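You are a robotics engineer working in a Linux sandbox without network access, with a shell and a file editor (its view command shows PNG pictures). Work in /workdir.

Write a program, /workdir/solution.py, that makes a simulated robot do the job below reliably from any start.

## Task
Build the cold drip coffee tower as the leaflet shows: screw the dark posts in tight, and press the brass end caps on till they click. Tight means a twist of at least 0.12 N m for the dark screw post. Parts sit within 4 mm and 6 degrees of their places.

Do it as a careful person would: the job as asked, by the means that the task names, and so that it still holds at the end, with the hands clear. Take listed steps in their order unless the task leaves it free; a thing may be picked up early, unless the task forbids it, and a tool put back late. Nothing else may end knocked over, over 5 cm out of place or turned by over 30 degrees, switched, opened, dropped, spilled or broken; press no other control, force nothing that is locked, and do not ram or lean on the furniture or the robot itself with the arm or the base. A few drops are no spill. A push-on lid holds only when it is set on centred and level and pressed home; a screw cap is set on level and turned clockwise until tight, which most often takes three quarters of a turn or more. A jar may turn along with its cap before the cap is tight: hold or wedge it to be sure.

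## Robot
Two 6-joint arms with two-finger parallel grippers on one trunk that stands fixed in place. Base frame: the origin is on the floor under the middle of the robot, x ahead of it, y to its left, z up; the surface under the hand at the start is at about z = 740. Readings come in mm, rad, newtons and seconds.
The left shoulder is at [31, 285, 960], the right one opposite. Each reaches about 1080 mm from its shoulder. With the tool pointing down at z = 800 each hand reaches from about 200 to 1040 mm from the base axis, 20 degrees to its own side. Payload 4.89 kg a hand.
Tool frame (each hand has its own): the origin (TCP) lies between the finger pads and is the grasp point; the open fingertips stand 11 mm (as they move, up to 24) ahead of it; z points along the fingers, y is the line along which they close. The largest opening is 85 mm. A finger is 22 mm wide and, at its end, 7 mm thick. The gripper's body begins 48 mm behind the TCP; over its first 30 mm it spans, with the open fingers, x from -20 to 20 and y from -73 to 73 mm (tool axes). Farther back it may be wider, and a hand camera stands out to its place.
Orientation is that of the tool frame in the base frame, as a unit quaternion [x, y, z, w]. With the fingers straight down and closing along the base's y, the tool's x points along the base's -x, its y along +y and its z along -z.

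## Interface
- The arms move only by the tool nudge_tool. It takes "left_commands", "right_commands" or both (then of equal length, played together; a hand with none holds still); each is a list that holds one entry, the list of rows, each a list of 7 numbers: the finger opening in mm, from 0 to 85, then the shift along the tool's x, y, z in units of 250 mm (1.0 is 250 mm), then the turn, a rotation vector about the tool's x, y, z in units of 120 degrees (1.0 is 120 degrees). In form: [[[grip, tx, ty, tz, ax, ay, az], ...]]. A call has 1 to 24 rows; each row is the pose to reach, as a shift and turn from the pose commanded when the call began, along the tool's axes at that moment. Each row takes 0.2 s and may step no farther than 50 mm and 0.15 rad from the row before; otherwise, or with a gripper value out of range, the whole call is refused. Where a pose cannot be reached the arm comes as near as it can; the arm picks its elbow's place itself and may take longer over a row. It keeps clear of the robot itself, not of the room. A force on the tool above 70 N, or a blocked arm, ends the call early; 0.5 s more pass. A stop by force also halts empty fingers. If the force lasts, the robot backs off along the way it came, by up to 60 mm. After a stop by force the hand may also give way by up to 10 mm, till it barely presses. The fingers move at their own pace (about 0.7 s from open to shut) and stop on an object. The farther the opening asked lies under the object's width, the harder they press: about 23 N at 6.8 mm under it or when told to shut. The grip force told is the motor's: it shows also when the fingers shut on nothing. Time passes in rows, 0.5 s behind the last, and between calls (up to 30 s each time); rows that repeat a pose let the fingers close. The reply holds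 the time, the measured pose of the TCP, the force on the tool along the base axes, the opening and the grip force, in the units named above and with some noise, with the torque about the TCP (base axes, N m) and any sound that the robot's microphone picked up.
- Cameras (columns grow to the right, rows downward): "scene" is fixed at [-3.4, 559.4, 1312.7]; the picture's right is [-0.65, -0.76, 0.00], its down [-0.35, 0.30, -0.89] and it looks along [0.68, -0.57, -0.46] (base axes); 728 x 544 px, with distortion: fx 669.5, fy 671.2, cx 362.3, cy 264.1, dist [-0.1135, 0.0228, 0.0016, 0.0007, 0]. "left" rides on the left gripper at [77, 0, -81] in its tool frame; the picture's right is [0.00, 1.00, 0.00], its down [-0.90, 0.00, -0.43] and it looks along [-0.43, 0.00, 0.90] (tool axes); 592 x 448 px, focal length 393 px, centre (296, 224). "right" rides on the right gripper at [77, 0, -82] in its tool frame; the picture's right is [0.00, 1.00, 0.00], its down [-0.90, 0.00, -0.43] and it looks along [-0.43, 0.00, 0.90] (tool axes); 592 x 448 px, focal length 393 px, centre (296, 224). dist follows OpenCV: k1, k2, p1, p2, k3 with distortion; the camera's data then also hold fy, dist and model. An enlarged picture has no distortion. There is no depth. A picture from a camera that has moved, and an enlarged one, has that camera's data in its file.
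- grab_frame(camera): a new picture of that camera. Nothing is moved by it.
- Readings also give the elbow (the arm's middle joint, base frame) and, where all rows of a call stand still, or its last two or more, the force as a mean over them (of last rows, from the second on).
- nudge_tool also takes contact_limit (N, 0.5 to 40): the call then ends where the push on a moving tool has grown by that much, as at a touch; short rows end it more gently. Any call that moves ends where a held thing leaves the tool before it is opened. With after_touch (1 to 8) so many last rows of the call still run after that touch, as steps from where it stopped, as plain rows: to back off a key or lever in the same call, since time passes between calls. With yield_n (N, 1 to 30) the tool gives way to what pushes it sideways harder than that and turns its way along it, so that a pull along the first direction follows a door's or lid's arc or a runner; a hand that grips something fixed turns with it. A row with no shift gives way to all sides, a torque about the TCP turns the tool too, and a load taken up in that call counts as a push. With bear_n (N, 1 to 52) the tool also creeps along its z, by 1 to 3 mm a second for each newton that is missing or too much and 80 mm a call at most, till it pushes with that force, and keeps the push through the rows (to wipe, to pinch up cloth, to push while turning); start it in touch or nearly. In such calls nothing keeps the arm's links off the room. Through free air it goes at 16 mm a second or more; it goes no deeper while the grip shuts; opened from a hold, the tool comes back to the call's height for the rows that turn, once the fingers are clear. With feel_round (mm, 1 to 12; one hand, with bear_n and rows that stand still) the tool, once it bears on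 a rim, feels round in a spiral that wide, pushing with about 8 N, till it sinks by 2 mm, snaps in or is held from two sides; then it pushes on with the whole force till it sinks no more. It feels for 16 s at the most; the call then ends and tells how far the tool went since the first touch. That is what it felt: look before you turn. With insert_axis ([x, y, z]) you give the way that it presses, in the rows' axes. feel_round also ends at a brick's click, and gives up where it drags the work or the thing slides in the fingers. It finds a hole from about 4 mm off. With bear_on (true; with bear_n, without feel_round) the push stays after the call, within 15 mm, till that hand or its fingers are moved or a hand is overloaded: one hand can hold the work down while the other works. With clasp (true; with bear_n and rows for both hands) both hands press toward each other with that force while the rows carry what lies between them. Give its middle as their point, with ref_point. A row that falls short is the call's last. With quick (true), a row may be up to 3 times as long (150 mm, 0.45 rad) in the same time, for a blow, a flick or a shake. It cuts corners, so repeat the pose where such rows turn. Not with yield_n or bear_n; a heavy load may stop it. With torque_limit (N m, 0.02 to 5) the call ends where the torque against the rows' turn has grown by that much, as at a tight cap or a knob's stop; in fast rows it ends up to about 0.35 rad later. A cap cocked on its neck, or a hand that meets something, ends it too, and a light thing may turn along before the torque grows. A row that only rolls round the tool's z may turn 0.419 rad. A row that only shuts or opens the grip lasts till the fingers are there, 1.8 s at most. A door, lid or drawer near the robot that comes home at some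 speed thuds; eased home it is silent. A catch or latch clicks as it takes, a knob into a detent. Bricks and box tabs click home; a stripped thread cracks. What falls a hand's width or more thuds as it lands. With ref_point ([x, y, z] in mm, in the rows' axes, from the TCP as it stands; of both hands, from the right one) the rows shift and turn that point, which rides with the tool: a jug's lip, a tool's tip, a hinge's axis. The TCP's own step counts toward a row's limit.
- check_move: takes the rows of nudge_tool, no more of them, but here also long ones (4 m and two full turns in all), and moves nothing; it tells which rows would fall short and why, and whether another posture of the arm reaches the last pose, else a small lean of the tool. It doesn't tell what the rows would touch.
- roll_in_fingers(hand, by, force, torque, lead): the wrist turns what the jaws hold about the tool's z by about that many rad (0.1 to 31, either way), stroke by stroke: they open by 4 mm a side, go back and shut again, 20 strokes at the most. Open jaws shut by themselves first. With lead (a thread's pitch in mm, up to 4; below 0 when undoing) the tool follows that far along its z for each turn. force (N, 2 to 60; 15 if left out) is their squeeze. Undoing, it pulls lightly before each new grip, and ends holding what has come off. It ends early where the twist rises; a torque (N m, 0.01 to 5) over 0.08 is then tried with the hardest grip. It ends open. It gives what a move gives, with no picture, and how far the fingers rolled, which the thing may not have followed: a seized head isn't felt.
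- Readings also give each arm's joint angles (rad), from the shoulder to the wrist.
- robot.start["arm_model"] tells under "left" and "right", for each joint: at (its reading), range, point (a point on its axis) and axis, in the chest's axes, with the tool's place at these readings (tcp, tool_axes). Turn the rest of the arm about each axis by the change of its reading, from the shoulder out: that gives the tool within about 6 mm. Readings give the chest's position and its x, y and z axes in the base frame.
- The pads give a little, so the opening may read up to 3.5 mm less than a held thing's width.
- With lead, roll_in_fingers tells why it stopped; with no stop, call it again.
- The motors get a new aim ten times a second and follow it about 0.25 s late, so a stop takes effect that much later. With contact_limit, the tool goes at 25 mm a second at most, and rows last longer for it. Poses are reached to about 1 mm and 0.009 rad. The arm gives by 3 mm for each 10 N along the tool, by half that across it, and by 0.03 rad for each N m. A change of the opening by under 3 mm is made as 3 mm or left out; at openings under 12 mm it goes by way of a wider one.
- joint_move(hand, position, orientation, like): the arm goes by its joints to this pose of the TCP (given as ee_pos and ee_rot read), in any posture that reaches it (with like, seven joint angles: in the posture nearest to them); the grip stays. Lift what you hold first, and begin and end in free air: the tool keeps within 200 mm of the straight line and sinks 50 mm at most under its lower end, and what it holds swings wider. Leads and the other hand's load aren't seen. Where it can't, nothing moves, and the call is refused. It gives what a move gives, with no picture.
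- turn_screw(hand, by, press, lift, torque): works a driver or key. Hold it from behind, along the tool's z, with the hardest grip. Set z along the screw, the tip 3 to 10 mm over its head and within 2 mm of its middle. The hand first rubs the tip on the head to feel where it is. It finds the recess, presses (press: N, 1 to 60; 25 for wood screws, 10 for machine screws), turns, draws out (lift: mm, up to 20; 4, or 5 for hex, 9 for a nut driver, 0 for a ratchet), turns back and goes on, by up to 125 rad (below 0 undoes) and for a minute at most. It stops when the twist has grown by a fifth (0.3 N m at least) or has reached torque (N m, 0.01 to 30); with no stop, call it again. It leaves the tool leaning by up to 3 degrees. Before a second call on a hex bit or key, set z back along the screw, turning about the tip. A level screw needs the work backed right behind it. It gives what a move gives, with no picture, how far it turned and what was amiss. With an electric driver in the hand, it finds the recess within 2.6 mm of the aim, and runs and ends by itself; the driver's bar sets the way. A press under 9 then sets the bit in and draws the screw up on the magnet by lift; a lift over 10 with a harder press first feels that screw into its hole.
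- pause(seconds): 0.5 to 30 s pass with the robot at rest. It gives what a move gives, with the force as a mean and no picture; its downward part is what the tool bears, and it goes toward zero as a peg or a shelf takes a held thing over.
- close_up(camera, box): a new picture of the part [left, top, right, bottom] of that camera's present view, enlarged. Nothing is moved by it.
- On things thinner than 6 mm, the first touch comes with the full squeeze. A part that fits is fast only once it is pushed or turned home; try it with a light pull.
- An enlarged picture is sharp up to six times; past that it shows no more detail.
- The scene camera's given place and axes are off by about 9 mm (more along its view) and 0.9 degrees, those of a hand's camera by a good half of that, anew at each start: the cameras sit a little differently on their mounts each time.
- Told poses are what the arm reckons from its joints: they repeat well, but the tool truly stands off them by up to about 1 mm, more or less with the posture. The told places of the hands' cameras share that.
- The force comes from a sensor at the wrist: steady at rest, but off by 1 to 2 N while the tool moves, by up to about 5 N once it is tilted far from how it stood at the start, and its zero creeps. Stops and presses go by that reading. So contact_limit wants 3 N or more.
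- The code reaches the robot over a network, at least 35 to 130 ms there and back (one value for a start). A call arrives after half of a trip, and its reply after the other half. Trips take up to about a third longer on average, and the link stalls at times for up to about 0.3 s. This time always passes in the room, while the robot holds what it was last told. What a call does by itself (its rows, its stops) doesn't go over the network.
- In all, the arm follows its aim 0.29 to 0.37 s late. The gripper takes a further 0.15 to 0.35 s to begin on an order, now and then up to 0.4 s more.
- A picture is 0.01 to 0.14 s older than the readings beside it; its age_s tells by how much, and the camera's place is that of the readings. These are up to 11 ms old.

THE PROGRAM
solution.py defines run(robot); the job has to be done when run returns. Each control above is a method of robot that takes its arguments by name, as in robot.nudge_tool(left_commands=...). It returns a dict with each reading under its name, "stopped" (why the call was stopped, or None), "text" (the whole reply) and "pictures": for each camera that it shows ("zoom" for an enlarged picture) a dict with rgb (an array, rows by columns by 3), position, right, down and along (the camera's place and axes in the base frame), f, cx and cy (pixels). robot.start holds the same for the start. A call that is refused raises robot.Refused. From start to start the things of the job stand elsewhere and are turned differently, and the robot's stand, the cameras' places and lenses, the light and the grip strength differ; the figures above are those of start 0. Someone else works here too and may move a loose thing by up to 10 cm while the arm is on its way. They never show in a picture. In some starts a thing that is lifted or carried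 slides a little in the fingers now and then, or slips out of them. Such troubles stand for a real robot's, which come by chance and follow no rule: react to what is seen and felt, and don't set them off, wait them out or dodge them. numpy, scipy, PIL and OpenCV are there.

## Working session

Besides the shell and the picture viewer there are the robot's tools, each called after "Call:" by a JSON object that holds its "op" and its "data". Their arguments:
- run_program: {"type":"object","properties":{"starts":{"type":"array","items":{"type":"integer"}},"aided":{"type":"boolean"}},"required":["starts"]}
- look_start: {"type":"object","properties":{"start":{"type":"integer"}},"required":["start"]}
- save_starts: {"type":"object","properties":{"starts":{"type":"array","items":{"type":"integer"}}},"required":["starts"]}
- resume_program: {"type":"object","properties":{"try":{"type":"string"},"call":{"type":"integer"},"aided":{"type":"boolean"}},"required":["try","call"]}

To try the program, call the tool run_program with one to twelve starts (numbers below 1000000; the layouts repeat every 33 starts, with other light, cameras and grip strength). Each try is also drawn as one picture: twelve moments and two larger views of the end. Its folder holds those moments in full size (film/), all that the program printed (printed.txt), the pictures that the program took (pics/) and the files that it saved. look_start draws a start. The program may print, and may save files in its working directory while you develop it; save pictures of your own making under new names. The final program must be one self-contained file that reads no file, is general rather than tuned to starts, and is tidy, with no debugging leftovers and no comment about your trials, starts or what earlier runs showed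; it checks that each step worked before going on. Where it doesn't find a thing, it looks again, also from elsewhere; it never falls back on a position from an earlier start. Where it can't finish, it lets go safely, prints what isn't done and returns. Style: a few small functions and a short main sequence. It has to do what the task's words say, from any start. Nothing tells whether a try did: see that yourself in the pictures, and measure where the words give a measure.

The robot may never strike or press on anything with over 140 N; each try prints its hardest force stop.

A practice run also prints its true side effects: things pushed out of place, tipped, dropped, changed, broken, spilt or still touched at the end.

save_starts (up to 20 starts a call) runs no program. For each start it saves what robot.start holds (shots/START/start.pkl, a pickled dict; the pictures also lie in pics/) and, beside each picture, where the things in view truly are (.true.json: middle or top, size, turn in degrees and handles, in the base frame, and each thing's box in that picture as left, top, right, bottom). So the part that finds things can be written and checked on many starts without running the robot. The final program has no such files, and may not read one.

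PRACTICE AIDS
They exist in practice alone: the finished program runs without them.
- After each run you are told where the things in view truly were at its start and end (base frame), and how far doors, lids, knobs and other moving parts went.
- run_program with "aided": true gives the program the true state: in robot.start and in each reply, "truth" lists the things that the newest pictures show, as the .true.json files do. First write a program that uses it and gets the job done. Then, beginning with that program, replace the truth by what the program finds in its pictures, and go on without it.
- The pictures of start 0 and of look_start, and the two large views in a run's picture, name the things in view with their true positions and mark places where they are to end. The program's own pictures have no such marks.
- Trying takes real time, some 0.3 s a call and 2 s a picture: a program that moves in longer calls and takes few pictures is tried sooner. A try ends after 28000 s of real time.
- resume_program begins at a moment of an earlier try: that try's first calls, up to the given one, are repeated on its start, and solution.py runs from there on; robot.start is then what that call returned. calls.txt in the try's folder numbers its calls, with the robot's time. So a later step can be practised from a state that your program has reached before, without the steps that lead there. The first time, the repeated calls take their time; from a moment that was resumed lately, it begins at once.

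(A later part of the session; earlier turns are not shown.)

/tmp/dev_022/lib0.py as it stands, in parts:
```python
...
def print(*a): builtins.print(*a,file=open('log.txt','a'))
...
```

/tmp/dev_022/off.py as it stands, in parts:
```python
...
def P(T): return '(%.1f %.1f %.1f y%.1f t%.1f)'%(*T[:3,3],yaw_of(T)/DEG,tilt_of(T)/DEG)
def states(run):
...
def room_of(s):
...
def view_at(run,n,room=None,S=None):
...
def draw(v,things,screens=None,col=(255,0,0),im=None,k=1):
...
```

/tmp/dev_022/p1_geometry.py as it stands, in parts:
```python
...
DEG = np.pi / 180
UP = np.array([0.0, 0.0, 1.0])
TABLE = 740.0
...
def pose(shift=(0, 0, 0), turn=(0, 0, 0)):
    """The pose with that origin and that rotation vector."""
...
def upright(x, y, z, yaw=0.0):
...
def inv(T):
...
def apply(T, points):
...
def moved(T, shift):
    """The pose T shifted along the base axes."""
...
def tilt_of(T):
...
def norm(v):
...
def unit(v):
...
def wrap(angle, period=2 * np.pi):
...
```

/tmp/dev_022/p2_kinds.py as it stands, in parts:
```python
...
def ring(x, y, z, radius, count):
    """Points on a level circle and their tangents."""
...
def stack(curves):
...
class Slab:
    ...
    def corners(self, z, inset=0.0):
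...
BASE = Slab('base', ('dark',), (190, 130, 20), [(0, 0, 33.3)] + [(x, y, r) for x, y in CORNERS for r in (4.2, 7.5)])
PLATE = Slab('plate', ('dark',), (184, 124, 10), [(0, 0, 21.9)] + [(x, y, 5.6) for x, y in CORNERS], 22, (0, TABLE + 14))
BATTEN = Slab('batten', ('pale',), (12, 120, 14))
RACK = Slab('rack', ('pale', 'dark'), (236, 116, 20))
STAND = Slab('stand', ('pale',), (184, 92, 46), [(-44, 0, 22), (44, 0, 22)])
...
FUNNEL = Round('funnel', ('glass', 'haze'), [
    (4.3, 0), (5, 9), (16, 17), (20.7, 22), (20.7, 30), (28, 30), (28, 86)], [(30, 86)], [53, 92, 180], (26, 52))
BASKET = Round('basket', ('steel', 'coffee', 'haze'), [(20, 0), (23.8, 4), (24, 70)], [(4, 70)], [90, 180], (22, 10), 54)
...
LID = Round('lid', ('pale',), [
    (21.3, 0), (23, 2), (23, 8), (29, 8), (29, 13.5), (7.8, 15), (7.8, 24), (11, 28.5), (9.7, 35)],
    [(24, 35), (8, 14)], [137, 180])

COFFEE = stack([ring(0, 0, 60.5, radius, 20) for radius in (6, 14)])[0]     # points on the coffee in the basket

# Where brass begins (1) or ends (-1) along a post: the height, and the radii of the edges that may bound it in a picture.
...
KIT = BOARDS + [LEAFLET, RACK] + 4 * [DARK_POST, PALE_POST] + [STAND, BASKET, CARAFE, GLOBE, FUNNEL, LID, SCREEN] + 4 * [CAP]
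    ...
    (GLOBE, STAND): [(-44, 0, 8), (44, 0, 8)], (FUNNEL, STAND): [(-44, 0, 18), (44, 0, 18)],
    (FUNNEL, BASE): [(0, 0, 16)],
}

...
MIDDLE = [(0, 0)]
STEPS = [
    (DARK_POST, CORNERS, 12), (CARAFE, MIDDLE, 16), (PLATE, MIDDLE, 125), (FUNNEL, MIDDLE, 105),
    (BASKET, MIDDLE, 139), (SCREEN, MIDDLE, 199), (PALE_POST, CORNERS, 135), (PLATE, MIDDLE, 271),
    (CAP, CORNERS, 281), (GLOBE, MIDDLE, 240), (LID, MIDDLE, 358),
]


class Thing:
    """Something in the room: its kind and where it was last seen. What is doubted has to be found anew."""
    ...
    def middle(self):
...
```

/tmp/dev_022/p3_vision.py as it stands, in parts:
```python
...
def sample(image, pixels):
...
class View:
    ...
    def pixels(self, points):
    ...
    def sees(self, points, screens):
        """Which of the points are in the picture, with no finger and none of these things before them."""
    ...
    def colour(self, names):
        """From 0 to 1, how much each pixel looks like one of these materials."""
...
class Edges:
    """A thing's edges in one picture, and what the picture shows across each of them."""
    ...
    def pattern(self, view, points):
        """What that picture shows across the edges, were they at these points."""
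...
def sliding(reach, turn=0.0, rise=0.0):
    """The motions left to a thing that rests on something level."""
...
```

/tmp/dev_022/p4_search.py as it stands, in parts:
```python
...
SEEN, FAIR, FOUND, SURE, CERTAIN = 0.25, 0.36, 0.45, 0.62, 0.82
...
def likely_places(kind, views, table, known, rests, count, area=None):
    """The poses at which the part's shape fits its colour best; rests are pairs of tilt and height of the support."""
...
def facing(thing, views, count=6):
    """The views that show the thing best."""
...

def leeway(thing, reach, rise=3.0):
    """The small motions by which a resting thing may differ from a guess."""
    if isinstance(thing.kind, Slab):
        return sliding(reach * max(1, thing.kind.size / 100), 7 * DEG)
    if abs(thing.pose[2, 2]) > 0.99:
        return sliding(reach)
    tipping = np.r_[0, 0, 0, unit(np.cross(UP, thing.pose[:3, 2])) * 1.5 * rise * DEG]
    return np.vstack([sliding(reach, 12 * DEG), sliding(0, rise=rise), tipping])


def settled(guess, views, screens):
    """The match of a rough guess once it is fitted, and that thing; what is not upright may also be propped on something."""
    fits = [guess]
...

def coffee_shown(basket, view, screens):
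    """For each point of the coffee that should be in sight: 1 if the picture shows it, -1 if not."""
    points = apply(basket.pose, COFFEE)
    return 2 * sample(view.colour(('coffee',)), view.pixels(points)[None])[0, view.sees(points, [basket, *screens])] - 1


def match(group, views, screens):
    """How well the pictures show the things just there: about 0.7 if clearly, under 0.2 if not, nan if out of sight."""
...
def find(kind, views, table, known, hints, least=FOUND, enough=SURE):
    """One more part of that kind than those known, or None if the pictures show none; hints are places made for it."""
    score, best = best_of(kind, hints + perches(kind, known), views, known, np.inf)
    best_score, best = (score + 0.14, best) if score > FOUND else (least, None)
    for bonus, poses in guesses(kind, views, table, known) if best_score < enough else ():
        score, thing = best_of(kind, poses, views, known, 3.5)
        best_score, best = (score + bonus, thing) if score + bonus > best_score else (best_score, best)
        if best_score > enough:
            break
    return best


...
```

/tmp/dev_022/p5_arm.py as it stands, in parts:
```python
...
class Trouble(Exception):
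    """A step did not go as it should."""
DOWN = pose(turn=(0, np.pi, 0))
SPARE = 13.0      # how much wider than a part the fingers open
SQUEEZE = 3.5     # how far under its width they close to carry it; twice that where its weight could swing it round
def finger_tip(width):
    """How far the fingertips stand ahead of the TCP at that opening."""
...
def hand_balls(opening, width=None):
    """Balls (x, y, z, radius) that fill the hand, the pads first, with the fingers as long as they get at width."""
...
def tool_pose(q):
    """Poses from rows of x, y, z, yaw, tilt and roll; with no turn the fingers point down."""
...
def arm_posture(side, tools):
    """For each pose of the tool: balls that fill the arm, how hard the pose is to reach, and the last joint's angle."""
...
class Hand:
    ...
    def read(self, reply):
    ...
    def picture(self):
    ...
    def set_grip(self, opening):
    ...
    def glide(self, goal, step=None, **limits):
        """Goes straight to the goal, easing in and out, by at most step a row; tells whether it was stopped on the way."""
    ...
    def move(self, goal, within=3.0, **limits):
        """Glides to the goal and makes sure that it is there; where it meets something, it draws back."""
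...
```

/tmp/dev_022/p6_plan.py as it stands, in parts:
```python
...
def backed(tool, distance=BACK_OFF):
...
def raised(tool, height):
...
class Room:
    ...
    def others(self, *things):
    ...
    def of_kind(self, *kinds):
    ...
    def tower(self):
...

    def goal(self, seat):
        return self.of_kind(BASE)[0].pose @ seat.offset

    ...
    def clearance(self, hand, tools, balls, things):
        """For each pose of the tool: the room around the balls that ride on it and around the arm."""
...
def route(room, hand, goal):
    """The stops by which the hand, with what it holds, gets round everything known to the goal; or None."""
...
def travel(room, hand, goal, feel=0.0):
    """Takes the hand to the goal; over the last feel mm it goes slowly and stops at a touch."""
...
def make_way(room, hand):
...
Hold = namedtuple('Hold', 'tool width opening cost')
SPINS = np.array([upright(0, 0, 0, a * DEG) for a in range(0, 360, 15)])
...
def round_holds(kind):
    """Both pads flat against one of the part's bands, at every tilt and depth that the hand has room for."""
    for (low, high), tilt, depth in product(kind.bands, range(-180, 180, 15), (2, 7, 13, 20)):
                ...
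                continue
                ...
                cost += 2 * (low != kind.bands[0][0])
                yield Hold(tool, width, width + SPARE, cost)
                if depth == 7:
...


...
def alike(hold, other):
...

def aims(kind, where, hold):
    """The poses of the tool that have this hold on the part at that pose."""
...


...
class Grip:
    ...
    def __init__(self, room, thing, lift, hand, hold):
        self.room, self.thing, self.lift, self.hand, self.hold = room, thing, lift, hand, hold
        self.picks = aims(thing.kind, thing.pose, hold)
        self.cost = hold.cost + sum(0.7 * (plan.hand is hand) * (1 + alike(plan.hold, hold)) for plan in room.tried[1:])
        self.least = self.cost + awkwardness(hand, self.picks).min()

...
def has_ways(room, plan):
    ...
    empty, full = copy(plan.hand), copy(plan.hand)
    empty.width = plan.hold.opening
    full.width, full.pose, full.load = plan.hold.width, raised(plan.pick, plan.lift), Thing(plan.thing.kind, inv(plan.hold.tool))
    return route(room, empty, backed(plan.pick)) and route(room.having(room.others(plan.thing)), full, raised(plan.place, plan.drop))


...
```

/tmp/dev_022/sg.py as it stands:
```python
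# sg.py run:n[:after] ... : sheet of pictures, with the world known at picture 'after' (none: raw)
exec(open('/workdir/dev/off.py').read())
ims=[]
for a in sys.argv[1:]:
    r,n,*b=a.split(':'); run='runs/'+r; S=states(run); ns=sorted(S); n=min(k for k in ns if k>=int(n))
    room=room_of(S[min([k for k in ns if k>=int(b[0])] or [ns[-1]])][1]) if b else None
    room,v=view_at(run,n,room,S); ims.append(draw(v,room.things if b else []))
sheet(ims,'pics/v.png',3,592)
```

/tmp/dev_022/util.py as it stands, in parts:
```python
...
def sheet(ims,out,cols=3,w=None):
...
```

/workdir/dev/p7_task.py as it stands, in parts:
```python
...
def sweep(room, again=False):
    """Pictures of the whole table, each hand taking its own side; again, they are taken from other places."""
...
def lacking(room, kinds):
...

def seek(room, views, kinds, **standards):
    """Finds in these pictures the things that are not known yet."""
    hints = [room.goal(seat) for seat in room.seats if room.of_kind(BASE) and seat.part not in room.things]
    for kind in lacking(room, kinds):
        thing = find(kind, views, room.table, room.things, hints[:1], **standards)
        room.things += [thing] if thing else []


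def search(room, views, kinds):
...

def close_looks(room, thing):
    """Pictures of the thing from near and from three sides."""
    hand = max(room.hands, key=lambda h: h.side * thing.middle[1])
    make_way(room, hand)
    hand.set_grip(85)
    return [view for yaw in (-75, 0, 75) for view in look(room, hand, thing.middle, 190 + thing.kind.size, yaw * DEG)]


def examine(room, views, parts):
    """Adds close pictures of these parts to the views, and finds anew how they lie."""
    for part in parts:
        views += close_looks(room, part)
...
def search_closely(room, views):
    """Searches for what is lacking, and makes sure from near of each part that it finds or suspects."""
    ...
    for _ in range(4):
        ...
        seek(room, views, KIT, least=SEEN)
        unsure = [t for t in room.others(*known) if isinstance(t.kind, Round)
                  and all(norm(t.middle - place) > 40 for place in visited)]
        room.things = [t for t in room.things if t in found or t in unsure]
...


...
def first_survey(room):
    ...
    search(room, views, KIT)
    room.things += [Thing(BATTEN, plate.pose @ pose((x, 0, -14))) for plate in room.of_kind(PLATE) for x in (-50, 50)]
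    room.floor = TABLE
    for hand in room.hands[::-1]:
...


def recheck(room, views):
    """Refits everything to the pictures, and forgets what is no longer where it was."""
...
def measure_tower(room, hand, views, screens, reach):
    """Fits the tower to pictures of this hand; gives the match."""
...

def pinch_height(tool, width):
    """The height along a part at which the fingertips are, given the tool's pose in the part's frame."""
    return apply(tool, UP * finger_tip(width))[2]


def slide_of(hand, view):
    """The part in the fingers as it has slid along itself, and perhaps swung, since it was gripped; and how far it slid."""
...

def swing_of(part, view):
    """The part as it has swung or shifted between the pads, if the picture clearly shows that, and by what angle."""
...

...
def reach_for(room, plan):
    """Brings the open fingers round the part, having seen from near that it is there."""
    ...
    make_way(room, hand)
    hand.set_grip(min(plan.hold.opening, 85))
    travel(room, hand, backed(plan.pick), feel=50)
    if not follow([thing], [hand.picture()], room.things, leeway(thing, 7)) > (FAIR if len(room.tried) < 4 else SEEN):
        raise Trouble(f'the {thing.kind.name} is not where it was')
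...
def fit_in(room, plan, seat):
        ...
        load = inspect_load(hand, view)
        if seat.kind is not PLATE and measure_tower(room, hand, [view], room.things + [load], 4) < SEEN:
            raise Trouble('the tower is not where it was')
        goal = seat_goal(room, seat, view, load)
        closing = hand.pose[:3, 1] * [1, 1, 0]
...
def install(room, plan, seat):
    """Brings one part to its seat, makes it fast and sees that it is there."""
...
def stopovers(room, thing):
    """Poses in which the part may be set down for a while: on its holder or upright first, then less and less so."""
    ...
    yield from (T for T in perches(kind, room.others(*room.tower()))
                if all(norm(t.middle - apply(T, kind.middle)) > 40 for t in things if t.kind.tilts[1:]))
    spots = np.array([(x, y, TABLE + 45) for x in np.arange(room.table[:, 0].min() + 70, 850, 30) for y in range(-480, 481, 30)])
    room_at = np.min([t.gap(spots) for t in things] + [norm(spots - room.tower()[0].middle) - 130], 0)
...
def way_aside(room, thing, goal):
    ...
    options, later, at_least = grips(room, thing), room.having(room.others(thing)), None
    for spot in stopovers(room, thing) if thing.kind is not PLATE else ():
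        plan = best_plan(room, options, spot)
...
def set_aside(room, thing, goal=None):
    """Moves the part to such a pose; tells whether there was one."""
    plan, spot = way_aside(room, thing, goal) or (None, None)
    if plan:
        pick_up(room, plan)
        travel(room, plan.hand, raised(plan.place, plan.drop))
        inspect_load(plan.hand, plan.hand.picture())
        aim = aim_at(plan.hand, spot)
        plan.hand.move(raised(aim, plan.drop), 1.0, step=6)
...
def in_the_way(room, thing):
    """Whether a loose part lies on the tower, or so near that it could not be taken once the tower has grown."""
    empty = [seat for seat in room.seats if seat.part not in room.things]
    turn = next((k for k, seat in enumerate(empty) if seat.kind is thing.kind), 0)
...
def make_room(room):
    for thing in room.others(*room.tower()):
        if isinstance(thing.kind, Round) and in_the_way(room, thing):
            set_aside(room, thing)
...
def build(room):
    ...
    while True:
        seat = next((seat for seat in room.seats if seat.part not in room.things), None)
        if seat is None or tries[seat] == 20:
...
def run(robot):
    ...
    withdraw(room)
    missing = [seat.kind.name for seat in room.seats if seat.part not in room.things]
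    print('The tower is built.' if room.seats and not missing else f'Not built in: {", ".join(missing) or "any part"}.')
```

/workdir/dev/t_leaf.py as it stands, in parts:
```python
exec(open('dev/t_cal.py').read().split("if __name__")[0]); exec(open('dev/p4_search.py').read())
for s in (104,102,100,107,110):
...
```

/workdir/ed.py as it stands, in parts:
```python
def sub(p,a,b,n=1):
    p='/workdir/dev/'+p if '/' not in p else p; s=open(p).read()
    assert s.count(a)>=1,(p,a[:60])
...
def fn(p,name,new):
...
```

```bash
cd /workdir && cp /tmp/dev_022/p7_task.py dev/p7_task.py && cat > /tmp/e1.py <<'EOF'
import sys; sys.path.insert(0,'/workdir')
from ed import *
sub('p7_task.py','''def swing_of(part, view):''','''def sits_as_thought(hand, view):
    """Whether the edges of the part in the fingers look as they did when it was gripped, but for its slide."""
    first, held = hand.first_sight
    e = Edges(Thing(hand.load.kind, first.tool @ held), first, [])
    slide = first.tool @ hand.load.pose @ inv(first.tool @ held)
    then, now = e.pattern(first, e.points), e.pattern(view, apply(slide, e.points))
    return (then * now).sum() > 0.45 * (then * then).sum()


def swing_of(part, view):''')
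sub('p7_task.py','''        if seat.kind is not PLATE and measure_tower(room, hand, [view], room.things + [load], 4) < SEEN:
            raise Trouble('the tower is not where it was')
''','''        if seat.kind is PLATE and len(room.tried) < 4 and not sits_as_thought(hand, view):
            raise Trouble('the plate has shifted in the fingers')
        if seat.kind is not PLATE and measure_tower(room, hand, [view], room.things + [load], 4) < SEEN:
            raise Trouble('the tower is not where it was')
''')
# --- deeper second try, lever cost
fn('p7_task.py','pick_up','''
def close_on(hand, hold):
    """Shuts the fingers on the part, a little deeper if they miss it; gives the part's pose in the tool's frame."""
    for deeper in (0, 3):
        if deeper:
            hand.set_grip(hold.opening)
            hand.glide(backed(hand.pose, -deeper), 1.5, contact_limit=6)
        hand.set_grip(hold.width - SQUEEZE * (1 + hand.levered))
        if hand.squeeze >= 1 and abs(hand.width - hold.width) < 5:
            return inv(backed(hold.tool, -deeper))
        if hand.squeeze >= 1:
            break
    raise Trouble('the fingers did not close on the part')


def pick_up(room, plan):
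    hand, thing = plan.hand, plan.thing
    reach_for(room, plan)
    hand.levered = lever_of(thing, plan.hold) > 8
    held = close_on(hand, plan.hold)
    room.things.remove(thing)
    hand.load, hand.came_from = Thing(thing.kind, held), raised(hand.pose, plan.lift)
    hand.first_sight = hand.picture(), held
    hand.move(hand.came_from, step=6)
''')
src=open('dev/p7_task.py').read()
ph='''def pinch_height(tool, width):
    """The height along a part at which the fingertips are, given the tool's pose in the part's frame."""
    return apply(tool, UP * finger_tip(width))[2]


'''
sub('p7_task.py',ph,'')
sub('p6_plan.py','def aims(kind, where, hold):',ph+'''def lever_of(thing, hold):
    """How far, on the level, the part's weight acts from the fingertips when it is lifted with this hold."""
    return abs(pinch_height(hold.tool, hold.width) - thing.kind.middle[2]) * np.sin(tilt_of(thing.pose))


def aims(kind, where, hold):''')
sub('p6_plan.py','''        self.cost = hold.cost + sum(0.7 * (plan.hand is hand) * (1 + alike(plan.hold, hold)) for plan in room.tried[1:])
''','''        failures = sum((plan.hand is hand) * (1 + alike(plan.hold, hold)) for plan in room.tried[1:])
        self.cost = hold.cost + lever_of(thing, hold) / 10 + 0.7 * failures
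''')
sub('p6_plan.py','self.hand, self.hold = room, thing, lift, hand, hold','self.hand, self.hold = room, thing, lift, hand, hold')
sub('p6_plan.py','yield Hold(tool, width, width + SPARE, cost)','yield Hold(tool, width, min(width + SPARE, 85), cost)')
sub('p7_task.py','hand.set_grip(min(plan.hold.opening, 85))','hand.set_grip(plan.hold.opening)')
# --- by way of the parking spot
sub('p7_task.py','''    travel(room, hand, backed(plan.pick), feel=50)
''','''    if route(room, hand, backed(plan.pick)) is None:
        park(room, hand)
    travel(room, hand, backed(plan.pick), feel=50)
''')
fn('p6_plan.py','park','''
def parking(hand):
    return upright(450, 450 * hand.side, 1150) @ DOWN


def park(room, hand):
    if norm(hand.pose[:3, 3] - parking(hand)[:3, 3]) > 10:
        travel(room, hand, parking(hand))
''')
sub('p6_plan.py','    empty.width = plan.hold.opening\n','    empty.width, empty.pose = plan.hold.opening, parking(plan.hand)\n')
# --- indirect first
sub('p7_task.py','''    if plan:
        install(room, plan, seat)
    elif not any(set_aside(room, thing, goal) for thing in loose):
        raise Trouble(f'the {seat.kind.name} can not be brought to its place')
''','''    if plan is None or seat.kind is BASKET and lever_of(plan.thing, plan.hold) > 8 or len(room.tried) % 4 == 3:
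        if any(set_aside(room, thing, goal) for thing in ([plan.thing] if plan else loose)):
            return
    if plan is None:
        raise Trouble(f'the {seat.kind.name} can not be brought to its place')
    install(room, plan, seat)
''')
# --- slanted look at the end of what lies
fn('p6_plan.py','look','''
def look(room, hand, point, distance, yaw=0.0, lean=-10 * DEG):
    """A picture of the point from about that far, with the tool at about that yaw and lean."""
    q = np.array([[0, 0, 0, yaw + a, tilt, 0, d] for a in np.arange(-60, 61, 20) * DEG
                  for tilt in np.arange(-20, 41, 10) * DEG for d in distance * np.array([0.85, 1, 1.15])])
    tools = tool_pose(q[:, :6])
    cameras = tools @ hand.mount
    tools[:, :3, 3] = point - q[:, 6:] * cameras[:, :3, 2] - cameras[:, :3, 3]
    gaps = room.clearance(hand, tools, hand_balls(hand.width), room.things)
    cost = arm_posture(hand.side, tools)[2] + abs(q[:, 3] - yaw) + 2 * abs(q[:, 4] - lean) + 3 * abs(q[:, 6] / distance - 1)
    cost = np.where(gaps > 25, cost, np.inf)
    if np.isinf(cost.min()):
        return []
    travel(room, hand, tools[cost.argmin()])
    return [hand.picture()]
''')
fn('p7_task.py','close_looks','''
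def close_looks(room, thing):
    """Pictures of the thing from near and from three sides and, if it lies, a slanting one of its end."""
    hand = max(room.hands, key=lambda h: h.side * thing.middle[1])
    make_way(room, hand)
    hand.set_grip(85)
    sides = [(yaw * DEG, -10 * DEG) for yaw in (-75, 0, 75)]
    if abs(thing.pose[2, 2]) < 0.5:
        sides.append((wrap(np.arctan2(*thing.pose[1::-1, 2]), np.pi), 30 * DEG))
    return [view for side in sorted(sides) for view in look(room, hand, thing.middle, 190 + thing.kind.size, *side)]
''')
# --- coffee at one end and none at the other
sub('p2_kinds.py','''COFFEE = stack([ring(0, 0, 60.5, radius, 20) for radius in (6, 14)])[0]     # points on the coffee in the basket
''','''# Points on the coffee in the basket, and points on its steel bottom.
COFFEE, NO_COFFEE = (stack([ring(0, 0, z, radius, 20) for radius in (6, 14)])[0] for z in (60.5, -0.5))
''')
fn('p4_search.py','coffee_shown','''
def coffee_shown(basket, view, screens):
    """For each point on the basket's ends that is in sight: 1 if it shows coffee just where it should, else -1."""
    points, signs = apply(basket.pose, [*COFFEE, *NO_COFFEE]), np.repeat([1, -1], len(COFFEE))
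    return (signs * (2 * sample(view.colour(('coffee',)), view.pixels(points)[None])[0] - 1))[view.sees(points, [basket, *screens])]
''')
EOF
python /tmp/e1.py && grep -n "opening" dev/p[67]*.py | cut -c1-170
```

```text
dev/p6_plan.py:184:Hold = namedtuple('Hold', 'tool width opening cost')
dev/p6_plan.py:258:        balls, poses = hand_balls(hold.opening, hold.width), np.concatenate([T[able] for T in stages])
dev/p6_plan.py:323:    empty.width, empty.pose = plan.hold.opening, parking(plan.hand)
dev/p7_task.py:234:    hand.set_grip(plan.hold.opening)
dev/p7_task.py:251:            hand.set_grip(hold.opening)
```

```bash
cd /workdir && cat > /tmp/e1.py <<'EOF'
import sys; sys.path.insert(0,'/workdir')
from ed import *
sub('p6_plan.py','min(width + SPARE, 85), cost)','width + SPARE, cost)')
sub('p7_task.py','''    if plan is None or seat.kind is BASKET and lever_of(plan.thing, plan.hold) > 8 or len(room.tried) % 4 == 3:
        if any(set_aside(room, thing, goal) for thing in ([plan.thing] if plan else loose)):
            return
    if plan is None:
        raise Trouble(f'the {seat.kind.name} can not be brought to its place')
    install(room, plan, seat)
''','''    if plan:
        awkward = tilt_of(plan.thing.pose) > 1 and (seat.kind is BASKET or len(room.tried) % 4 == 3)
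        if not (awkward and set_aside(room, plan.thing, goal)):
            install(room, plan, seat)
    elif not any(set_aside(room, thing, goal) for thing in loose):
        raise Trouble(f'the {seat.kind.name} can not be brought to its place')
''')
fn('p4_search.py','leeway','''
def leeway(thing, reach, rise=3.0):
    """The small motions by which a resting thing may differ from a guess."""
    if isinstance(thing.kind, Slab):
        flat = sliding(reach * max(1, thing.kind.size / 100), 7 * DEG)
        askew = np.diag([0, 0, 1, DEG, DEG, 0])[2:5] * rise
        return np.vstack([flat, askew]) if thing.kind is PLATE and tilt_of(thing.pose) > DEG else flat
    if abs(thing.pose[2, 2]) > 0.99:
        return sliding(reach)
    tipping = np.r_[0, 0, 0, unit(np.cross(UP, thing.pose[:3, 2])) * 1.5 * rise * DEG]
    return np.vstack([sliding(reach, 12 * DEG), sliding(0, rise=rise), tipping])
''')
fn('p4_search.py','guesses','''
def guesses(kind, views, table, known, hints):
    """Lists of poses at which one more part of that kind may lie loose, each with a bonus; the likeliest list first."""
    yield 0.05, likely_places(kind, views, table, known, kind.rests, 20)
    yield 0, likely_places(kind, views, table, known, [(tilt, TABLE) for tilt in kind.tilts], 90)
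    if kind is PLATE:
        level = [moved(T, UP * 10) for T in hints] + likely_places(kind, views, table, known, [(0, TABLE + z) for z in (15, 35)], 5)
        yield -0.05, [T @ pose(turn=np.array([x, y, 0]) * DEG) for T in level for x, y in product((-21, -7, 7, 21), repeat=2)]
    if isinstance(kind, Round):
        for support in (t for t in known if t.kind in (BASE, PLATE, RACK, STAND)):
            top = apply(support.pose, support.kind.corners(support.kind.height))
            yield 0, likely_places(kind, views, table, known, [(tilt, top[0, 2]) for tilt in kind.tilts], 25, top)
        for level in (TABLE, TABLE + 20):
            yield -0.05, likely_places(kind, views, table, known, [(tilt, level) for tilt in range(15, 180, 15)], 60)
''')
sub('p4_search.py','in guesses(kind, views, table, known) if','in guesses(kind, views, table, known, hints) if')
sub('p7_task.py','if isinstance(t.kind, Round)\n                  and all','if (isinstance(t.kind, Round) or t.kind is PLATE)\n                  and all')
EOF
python /tmp/e1.py; cat dev/t_find.py; ./lg.sh 022_start24 991 1085 | grep "find\|PRINT\|best_plan" | cut -c1-150 | head; python dev/sg.py 022_start24:1000:1080 022_start24:1004:1080 022_start24:1008:1080  022_start24:1016:1080 022_start24:1020:1080 022_start24:1024:1080
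```

```text
# t_find.py run:first:last ... : re-run the search on the recorded pictures first..last, with the world as at 'first'
exec(open('/workdir/dev/off.py').read())
for a in sys.argv[1:]:
    r,n0,n1,*drop=a.split(':'); run='runs/'+r; S=states(run); ns=[k for k in sorted(S) if int(n0)<=k<=int(n1)]; room=room_of(S[ns[0]][1]); V=[view_at(run,k,room,S)[1] for k in ns]
    room.things=[t for t in room.things if t.kind.name not in drop]
    recheck(room,V); known=list(room.things); t0=time.time()
    seek(room,V,KIT,enough=CERTAIN if len(ns)%18 else SURE)
    print(a,len(V),[(t.kind.name,t.middle.round().tolist(),P(t.pose)[-14:],'%.2f'%match([t],facing(t,V),room.things)) for t in room.others(*known)],'lack',[k.name for k in lacking(room,KIT)],'%.0fs'%(time.time()-t0),flush=True)
c991] PRINT Trouble: the plate is not seen in its place.
c1032] find plate NONE 4.1s
c1032] find pale post (830.3 105.3 886.3 y162.0 t90.2) 0.69 20.8s
c1069] find plate NONE 3.1s
c1069] find plate (1147.0 -211.6 754.0 y78.8 t0.0) 0.37 2.8s
c1077] find plate NONE 2.5s
c1077] find pale post (830.0 105.6 886.2 y162.0 t90.0) 0.50 48.0s
c1077] find plate (1190.2 -219.7 740.0 y-61.5 t0.0) 0.33 2.5s
c1077] best_plan pale post NONE 
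c1077] best_plan pale post NONE 
```

View /workdir/pics/v.png

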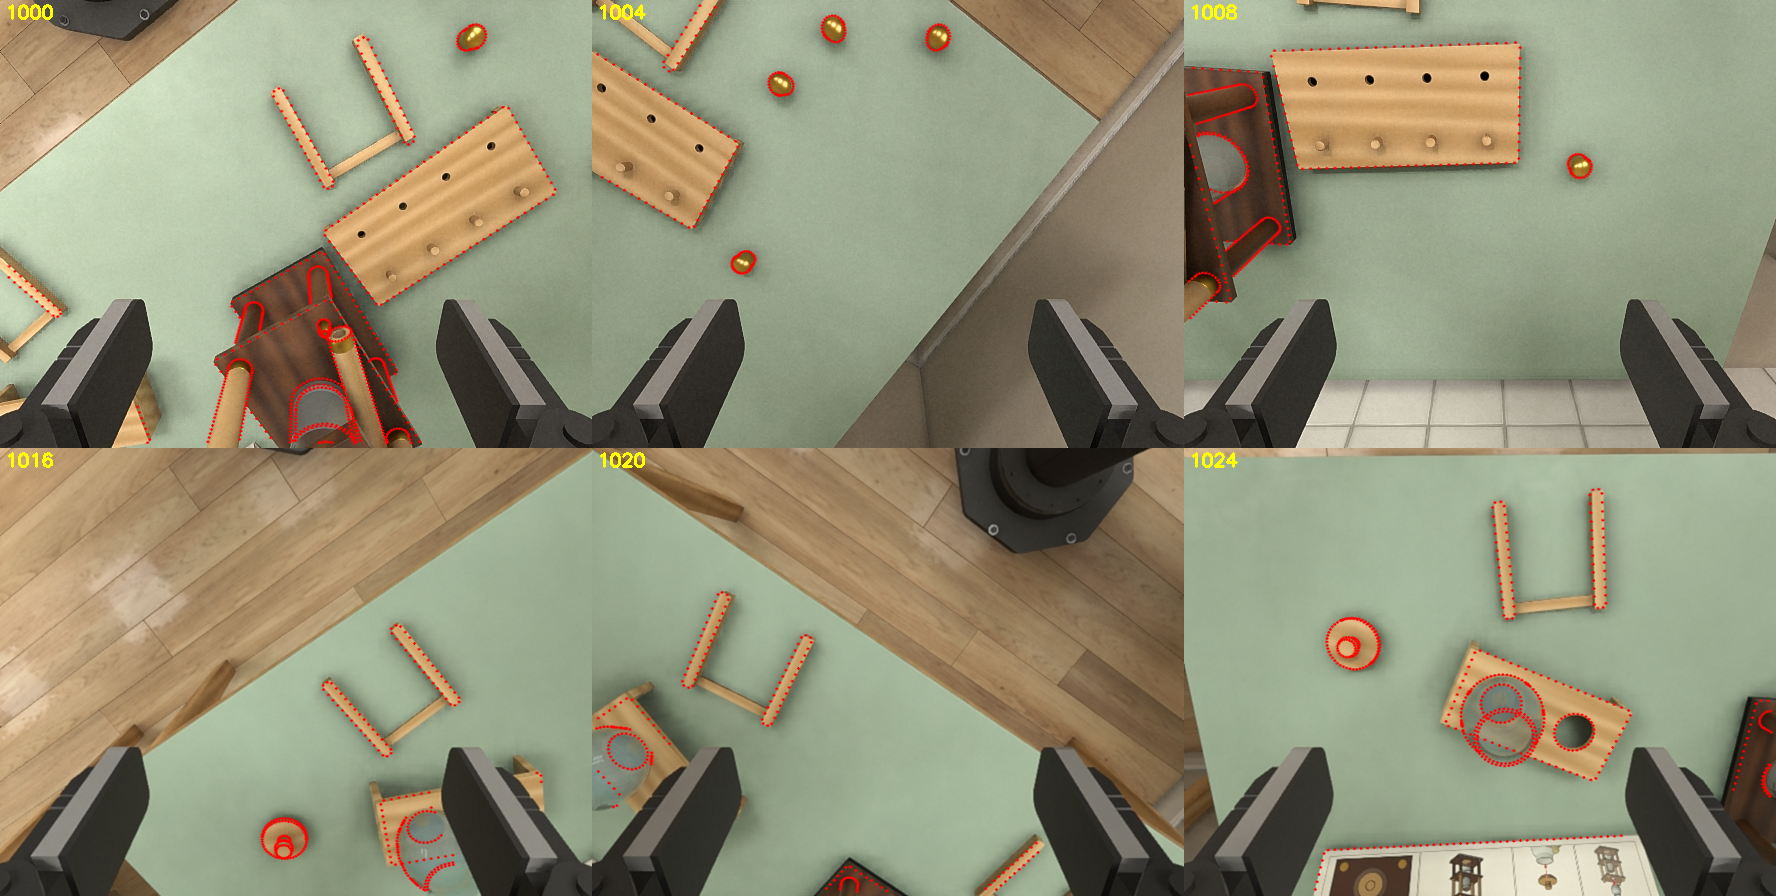

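```bash
cd /workdir && cat > /tmp/e1.py <<'EOF'
import sys; sys.path.insert(0,'/workdir')
from ed import *
fn('p7_task.py','survey','''
def survey(room):
    """Looks at the whole table and the top of the tower again."""
    views = sweep(room)
    for base in room.of_kind(BASE):
        top = max(thing.middle[2] for thing in room.tower()) + 40
        views += close_looks(room, Thing(PLATE, upright(*base.middle[:2], top)))
    recheck(room, views)
    search_closely(room, views)
''')
EOF
python /tmp/e1.py; cat > dev/t_b.py <<'EOF'
exec(open('/workdir/dev/off.py').read())
run='runs/022_start24'; S=states(run); room=room_of(S[1000][1]); ns=[989,991]+[k for k in sorted(S) if 992<k<1033]
V=[view_at(run,k,room,S)[1] for k in ns]
room.things=[t for t in room.things if not t.pose[2,3]>1000]
recheck(room,V); known=list(room.things); t0=time.time()
seek(room,V,KIT)
print([(t.kind.name,t.middle.round().tolist(),P(t.pose)[-14:],'%.2f'%match([t],facing(t,V),room.things)) for t in room.others(*known)],'lack',[k.name for k in lacking(room,KIT)],'%.0fs'%(time.time()-t0),flush=True)
sheet([draw(v,room.things) for v in V[:2]],'pics/v.png',2,592)
EOF
python dev/t_b.py
```

```text
[('pale post', [905.0, 82.0, 886.0], ' y162.7 t90.0)', '0.53')] lack ['plate'] 39s
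```

View /workdir/pics/v.png

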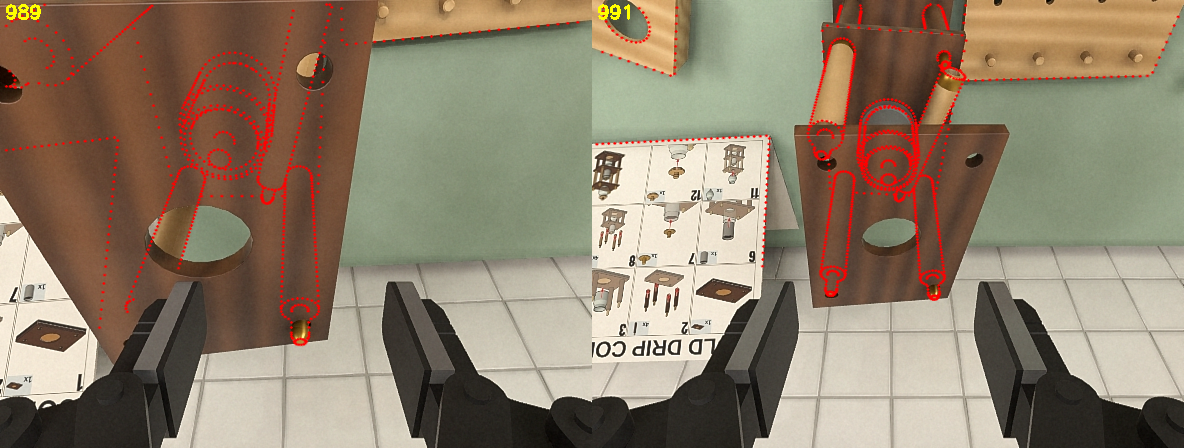

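```bash
cd /workdir && cat > /tmp/e1.py <<'EOF'
import sys; sys.path.insert(0,'/workdir')
from ed import *
fn('p7_task.py','seek','''
def seek(room, views, kinds, **standards):
    """Finds in these pictures the things that are not known yet."""
    for kind in lacking(room, kinds):
        hints = [room.goal(seat) for seat in room.empty_seats() if seat.kind is kind and room.of_kind(BASE)]
        thing = find(kind, views, room.table, room.things, hints[:1], **standards)
        room.things += [thing] if thing else []
''')
sub('p6_plan.py','''    def goal(self, seat):''','''    def empty_seats(self):
        return [seat for seat in self.seats if seat.part not in self.things]

    def goal(self, seat):''')
sub('p7_task.py','empty = [seat for seat in room.seats if seat.part not in room.things]','empty = room.empty_seats()')
sub('p7_task.py','seat = next((seat for seat in room.seats if seat.part not in room.things), None)','seat = next(iter(room.empty_seats()), None)')
sub('p7_task.py','missing = [seat.kind.name for seat in room.seats if seat.part not in room.things]','missing = [seat.kind.name for seat in room.empty_seats()]')
EOF
python /tmp/e1.py; python dev/t_b.py
```

```text
[('plate', [889.0, 49.0, 1026.0], '.3 y-5.0 t8.4)', '0.91'), ('pale post', [905.0, 82.0, 886.0], ' y175.7 t90.0)', '0.71')] lack [] 27s
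```

View /workdir/pics/v.png

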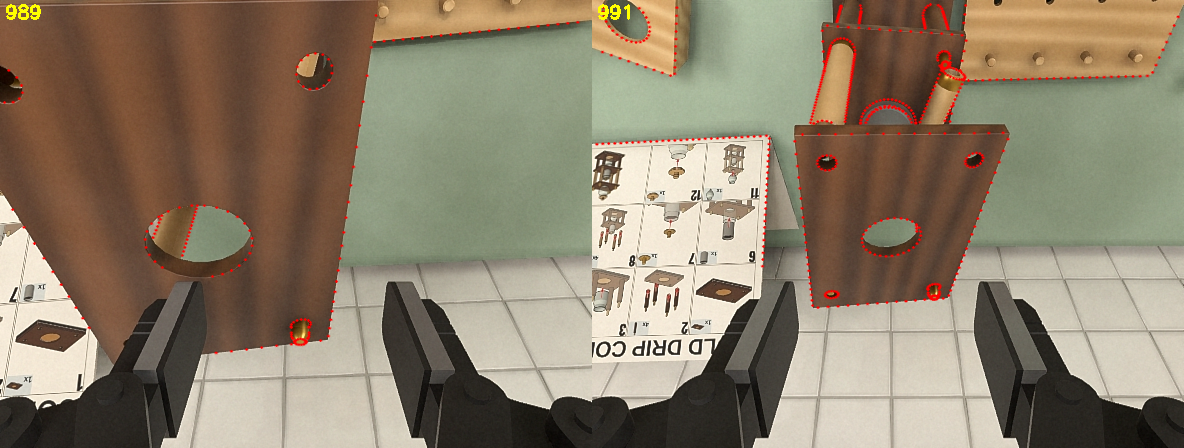

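```bash
cd /workdir && cat > /tmp/e1.py <<'EOF'
import sys; sys.path.insert(0,'/workdir')
from ed import *
sub('p2_kinds.py',"    (FUNNEL, BASE): [(0, 0, 16)],\n","    (FUNNEL, BASE): [(0, 0, 16)], (PLATE, BATTEN): [(50, 0, 14)],\n")
sub('p7_task.py',"    room.things += [Thing(BATTEN, plate.pose @ pose((x, 0, -14))) for plate in room.of_kind(PLATE) for x in (-50, 50)]\n",
"    room.things += [Thing(BATTEN, plate.pose @ side @ pose((-50, 0, -14))) for plate in room.of_kind(PLATE) for side in SPINS[::12]]\n")
sub('p7_task.py',"for t in things if t.kind.tilts[1:]))\n","for t in things if t.kind in PARTS))\n    if kind is PLATE:\n        return\n")
sub('p7_task.py',"for spot in stopovers(room, thing) if thing.kind is not PLATE else ():","for spot in stopovers(room, thing):")
sub('p7_task.py',"if (isinstance(t.kind, Round) or t.kind is PLATE)\n                  and all","if t.kind in PARTS and all")
sub('p7_task.py',"if isinstance(thing.kind, Round) and in_the_way","if thing.kind in PARTS and in_the_way")
sub('p2_kinds.py',"(LID, MIDDLE, 358),\n]\n","(LID, MIDDLE, 358),\n]\nPARTS = [step[0] for step in STEPS]\n")
EOF
python /tmp/e1.py; grep -n "def in_the_way" -A10 dev/p7_task.py | head -12; ./mk.sh
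```

```text
471:def in_the_way(room, thing):
472-    """Whether a loose part lies on the tower, or so near that it could not be taken once the tower has grown."""
473-    empty = room.empty_seats()
474-    turn = next((k for k, seat in enumerate(empty) if seat.kind is thing.kind), 0)
475-    if turn == 0 or off_base(room, thing) > 150:
476-        return False
477-    grown = [Thing(seat.kind, room.goal(seat)) for seat in empty[:turn]]
478-    later = room.having(room.things + grown)
479-    return off_base(room, thing) <= 0 or not (thing.kind is PALE_POST or best_plan(later, grips(later, thing), room.goal(empty[turn])))
480-
481-
1902 solution.py
```

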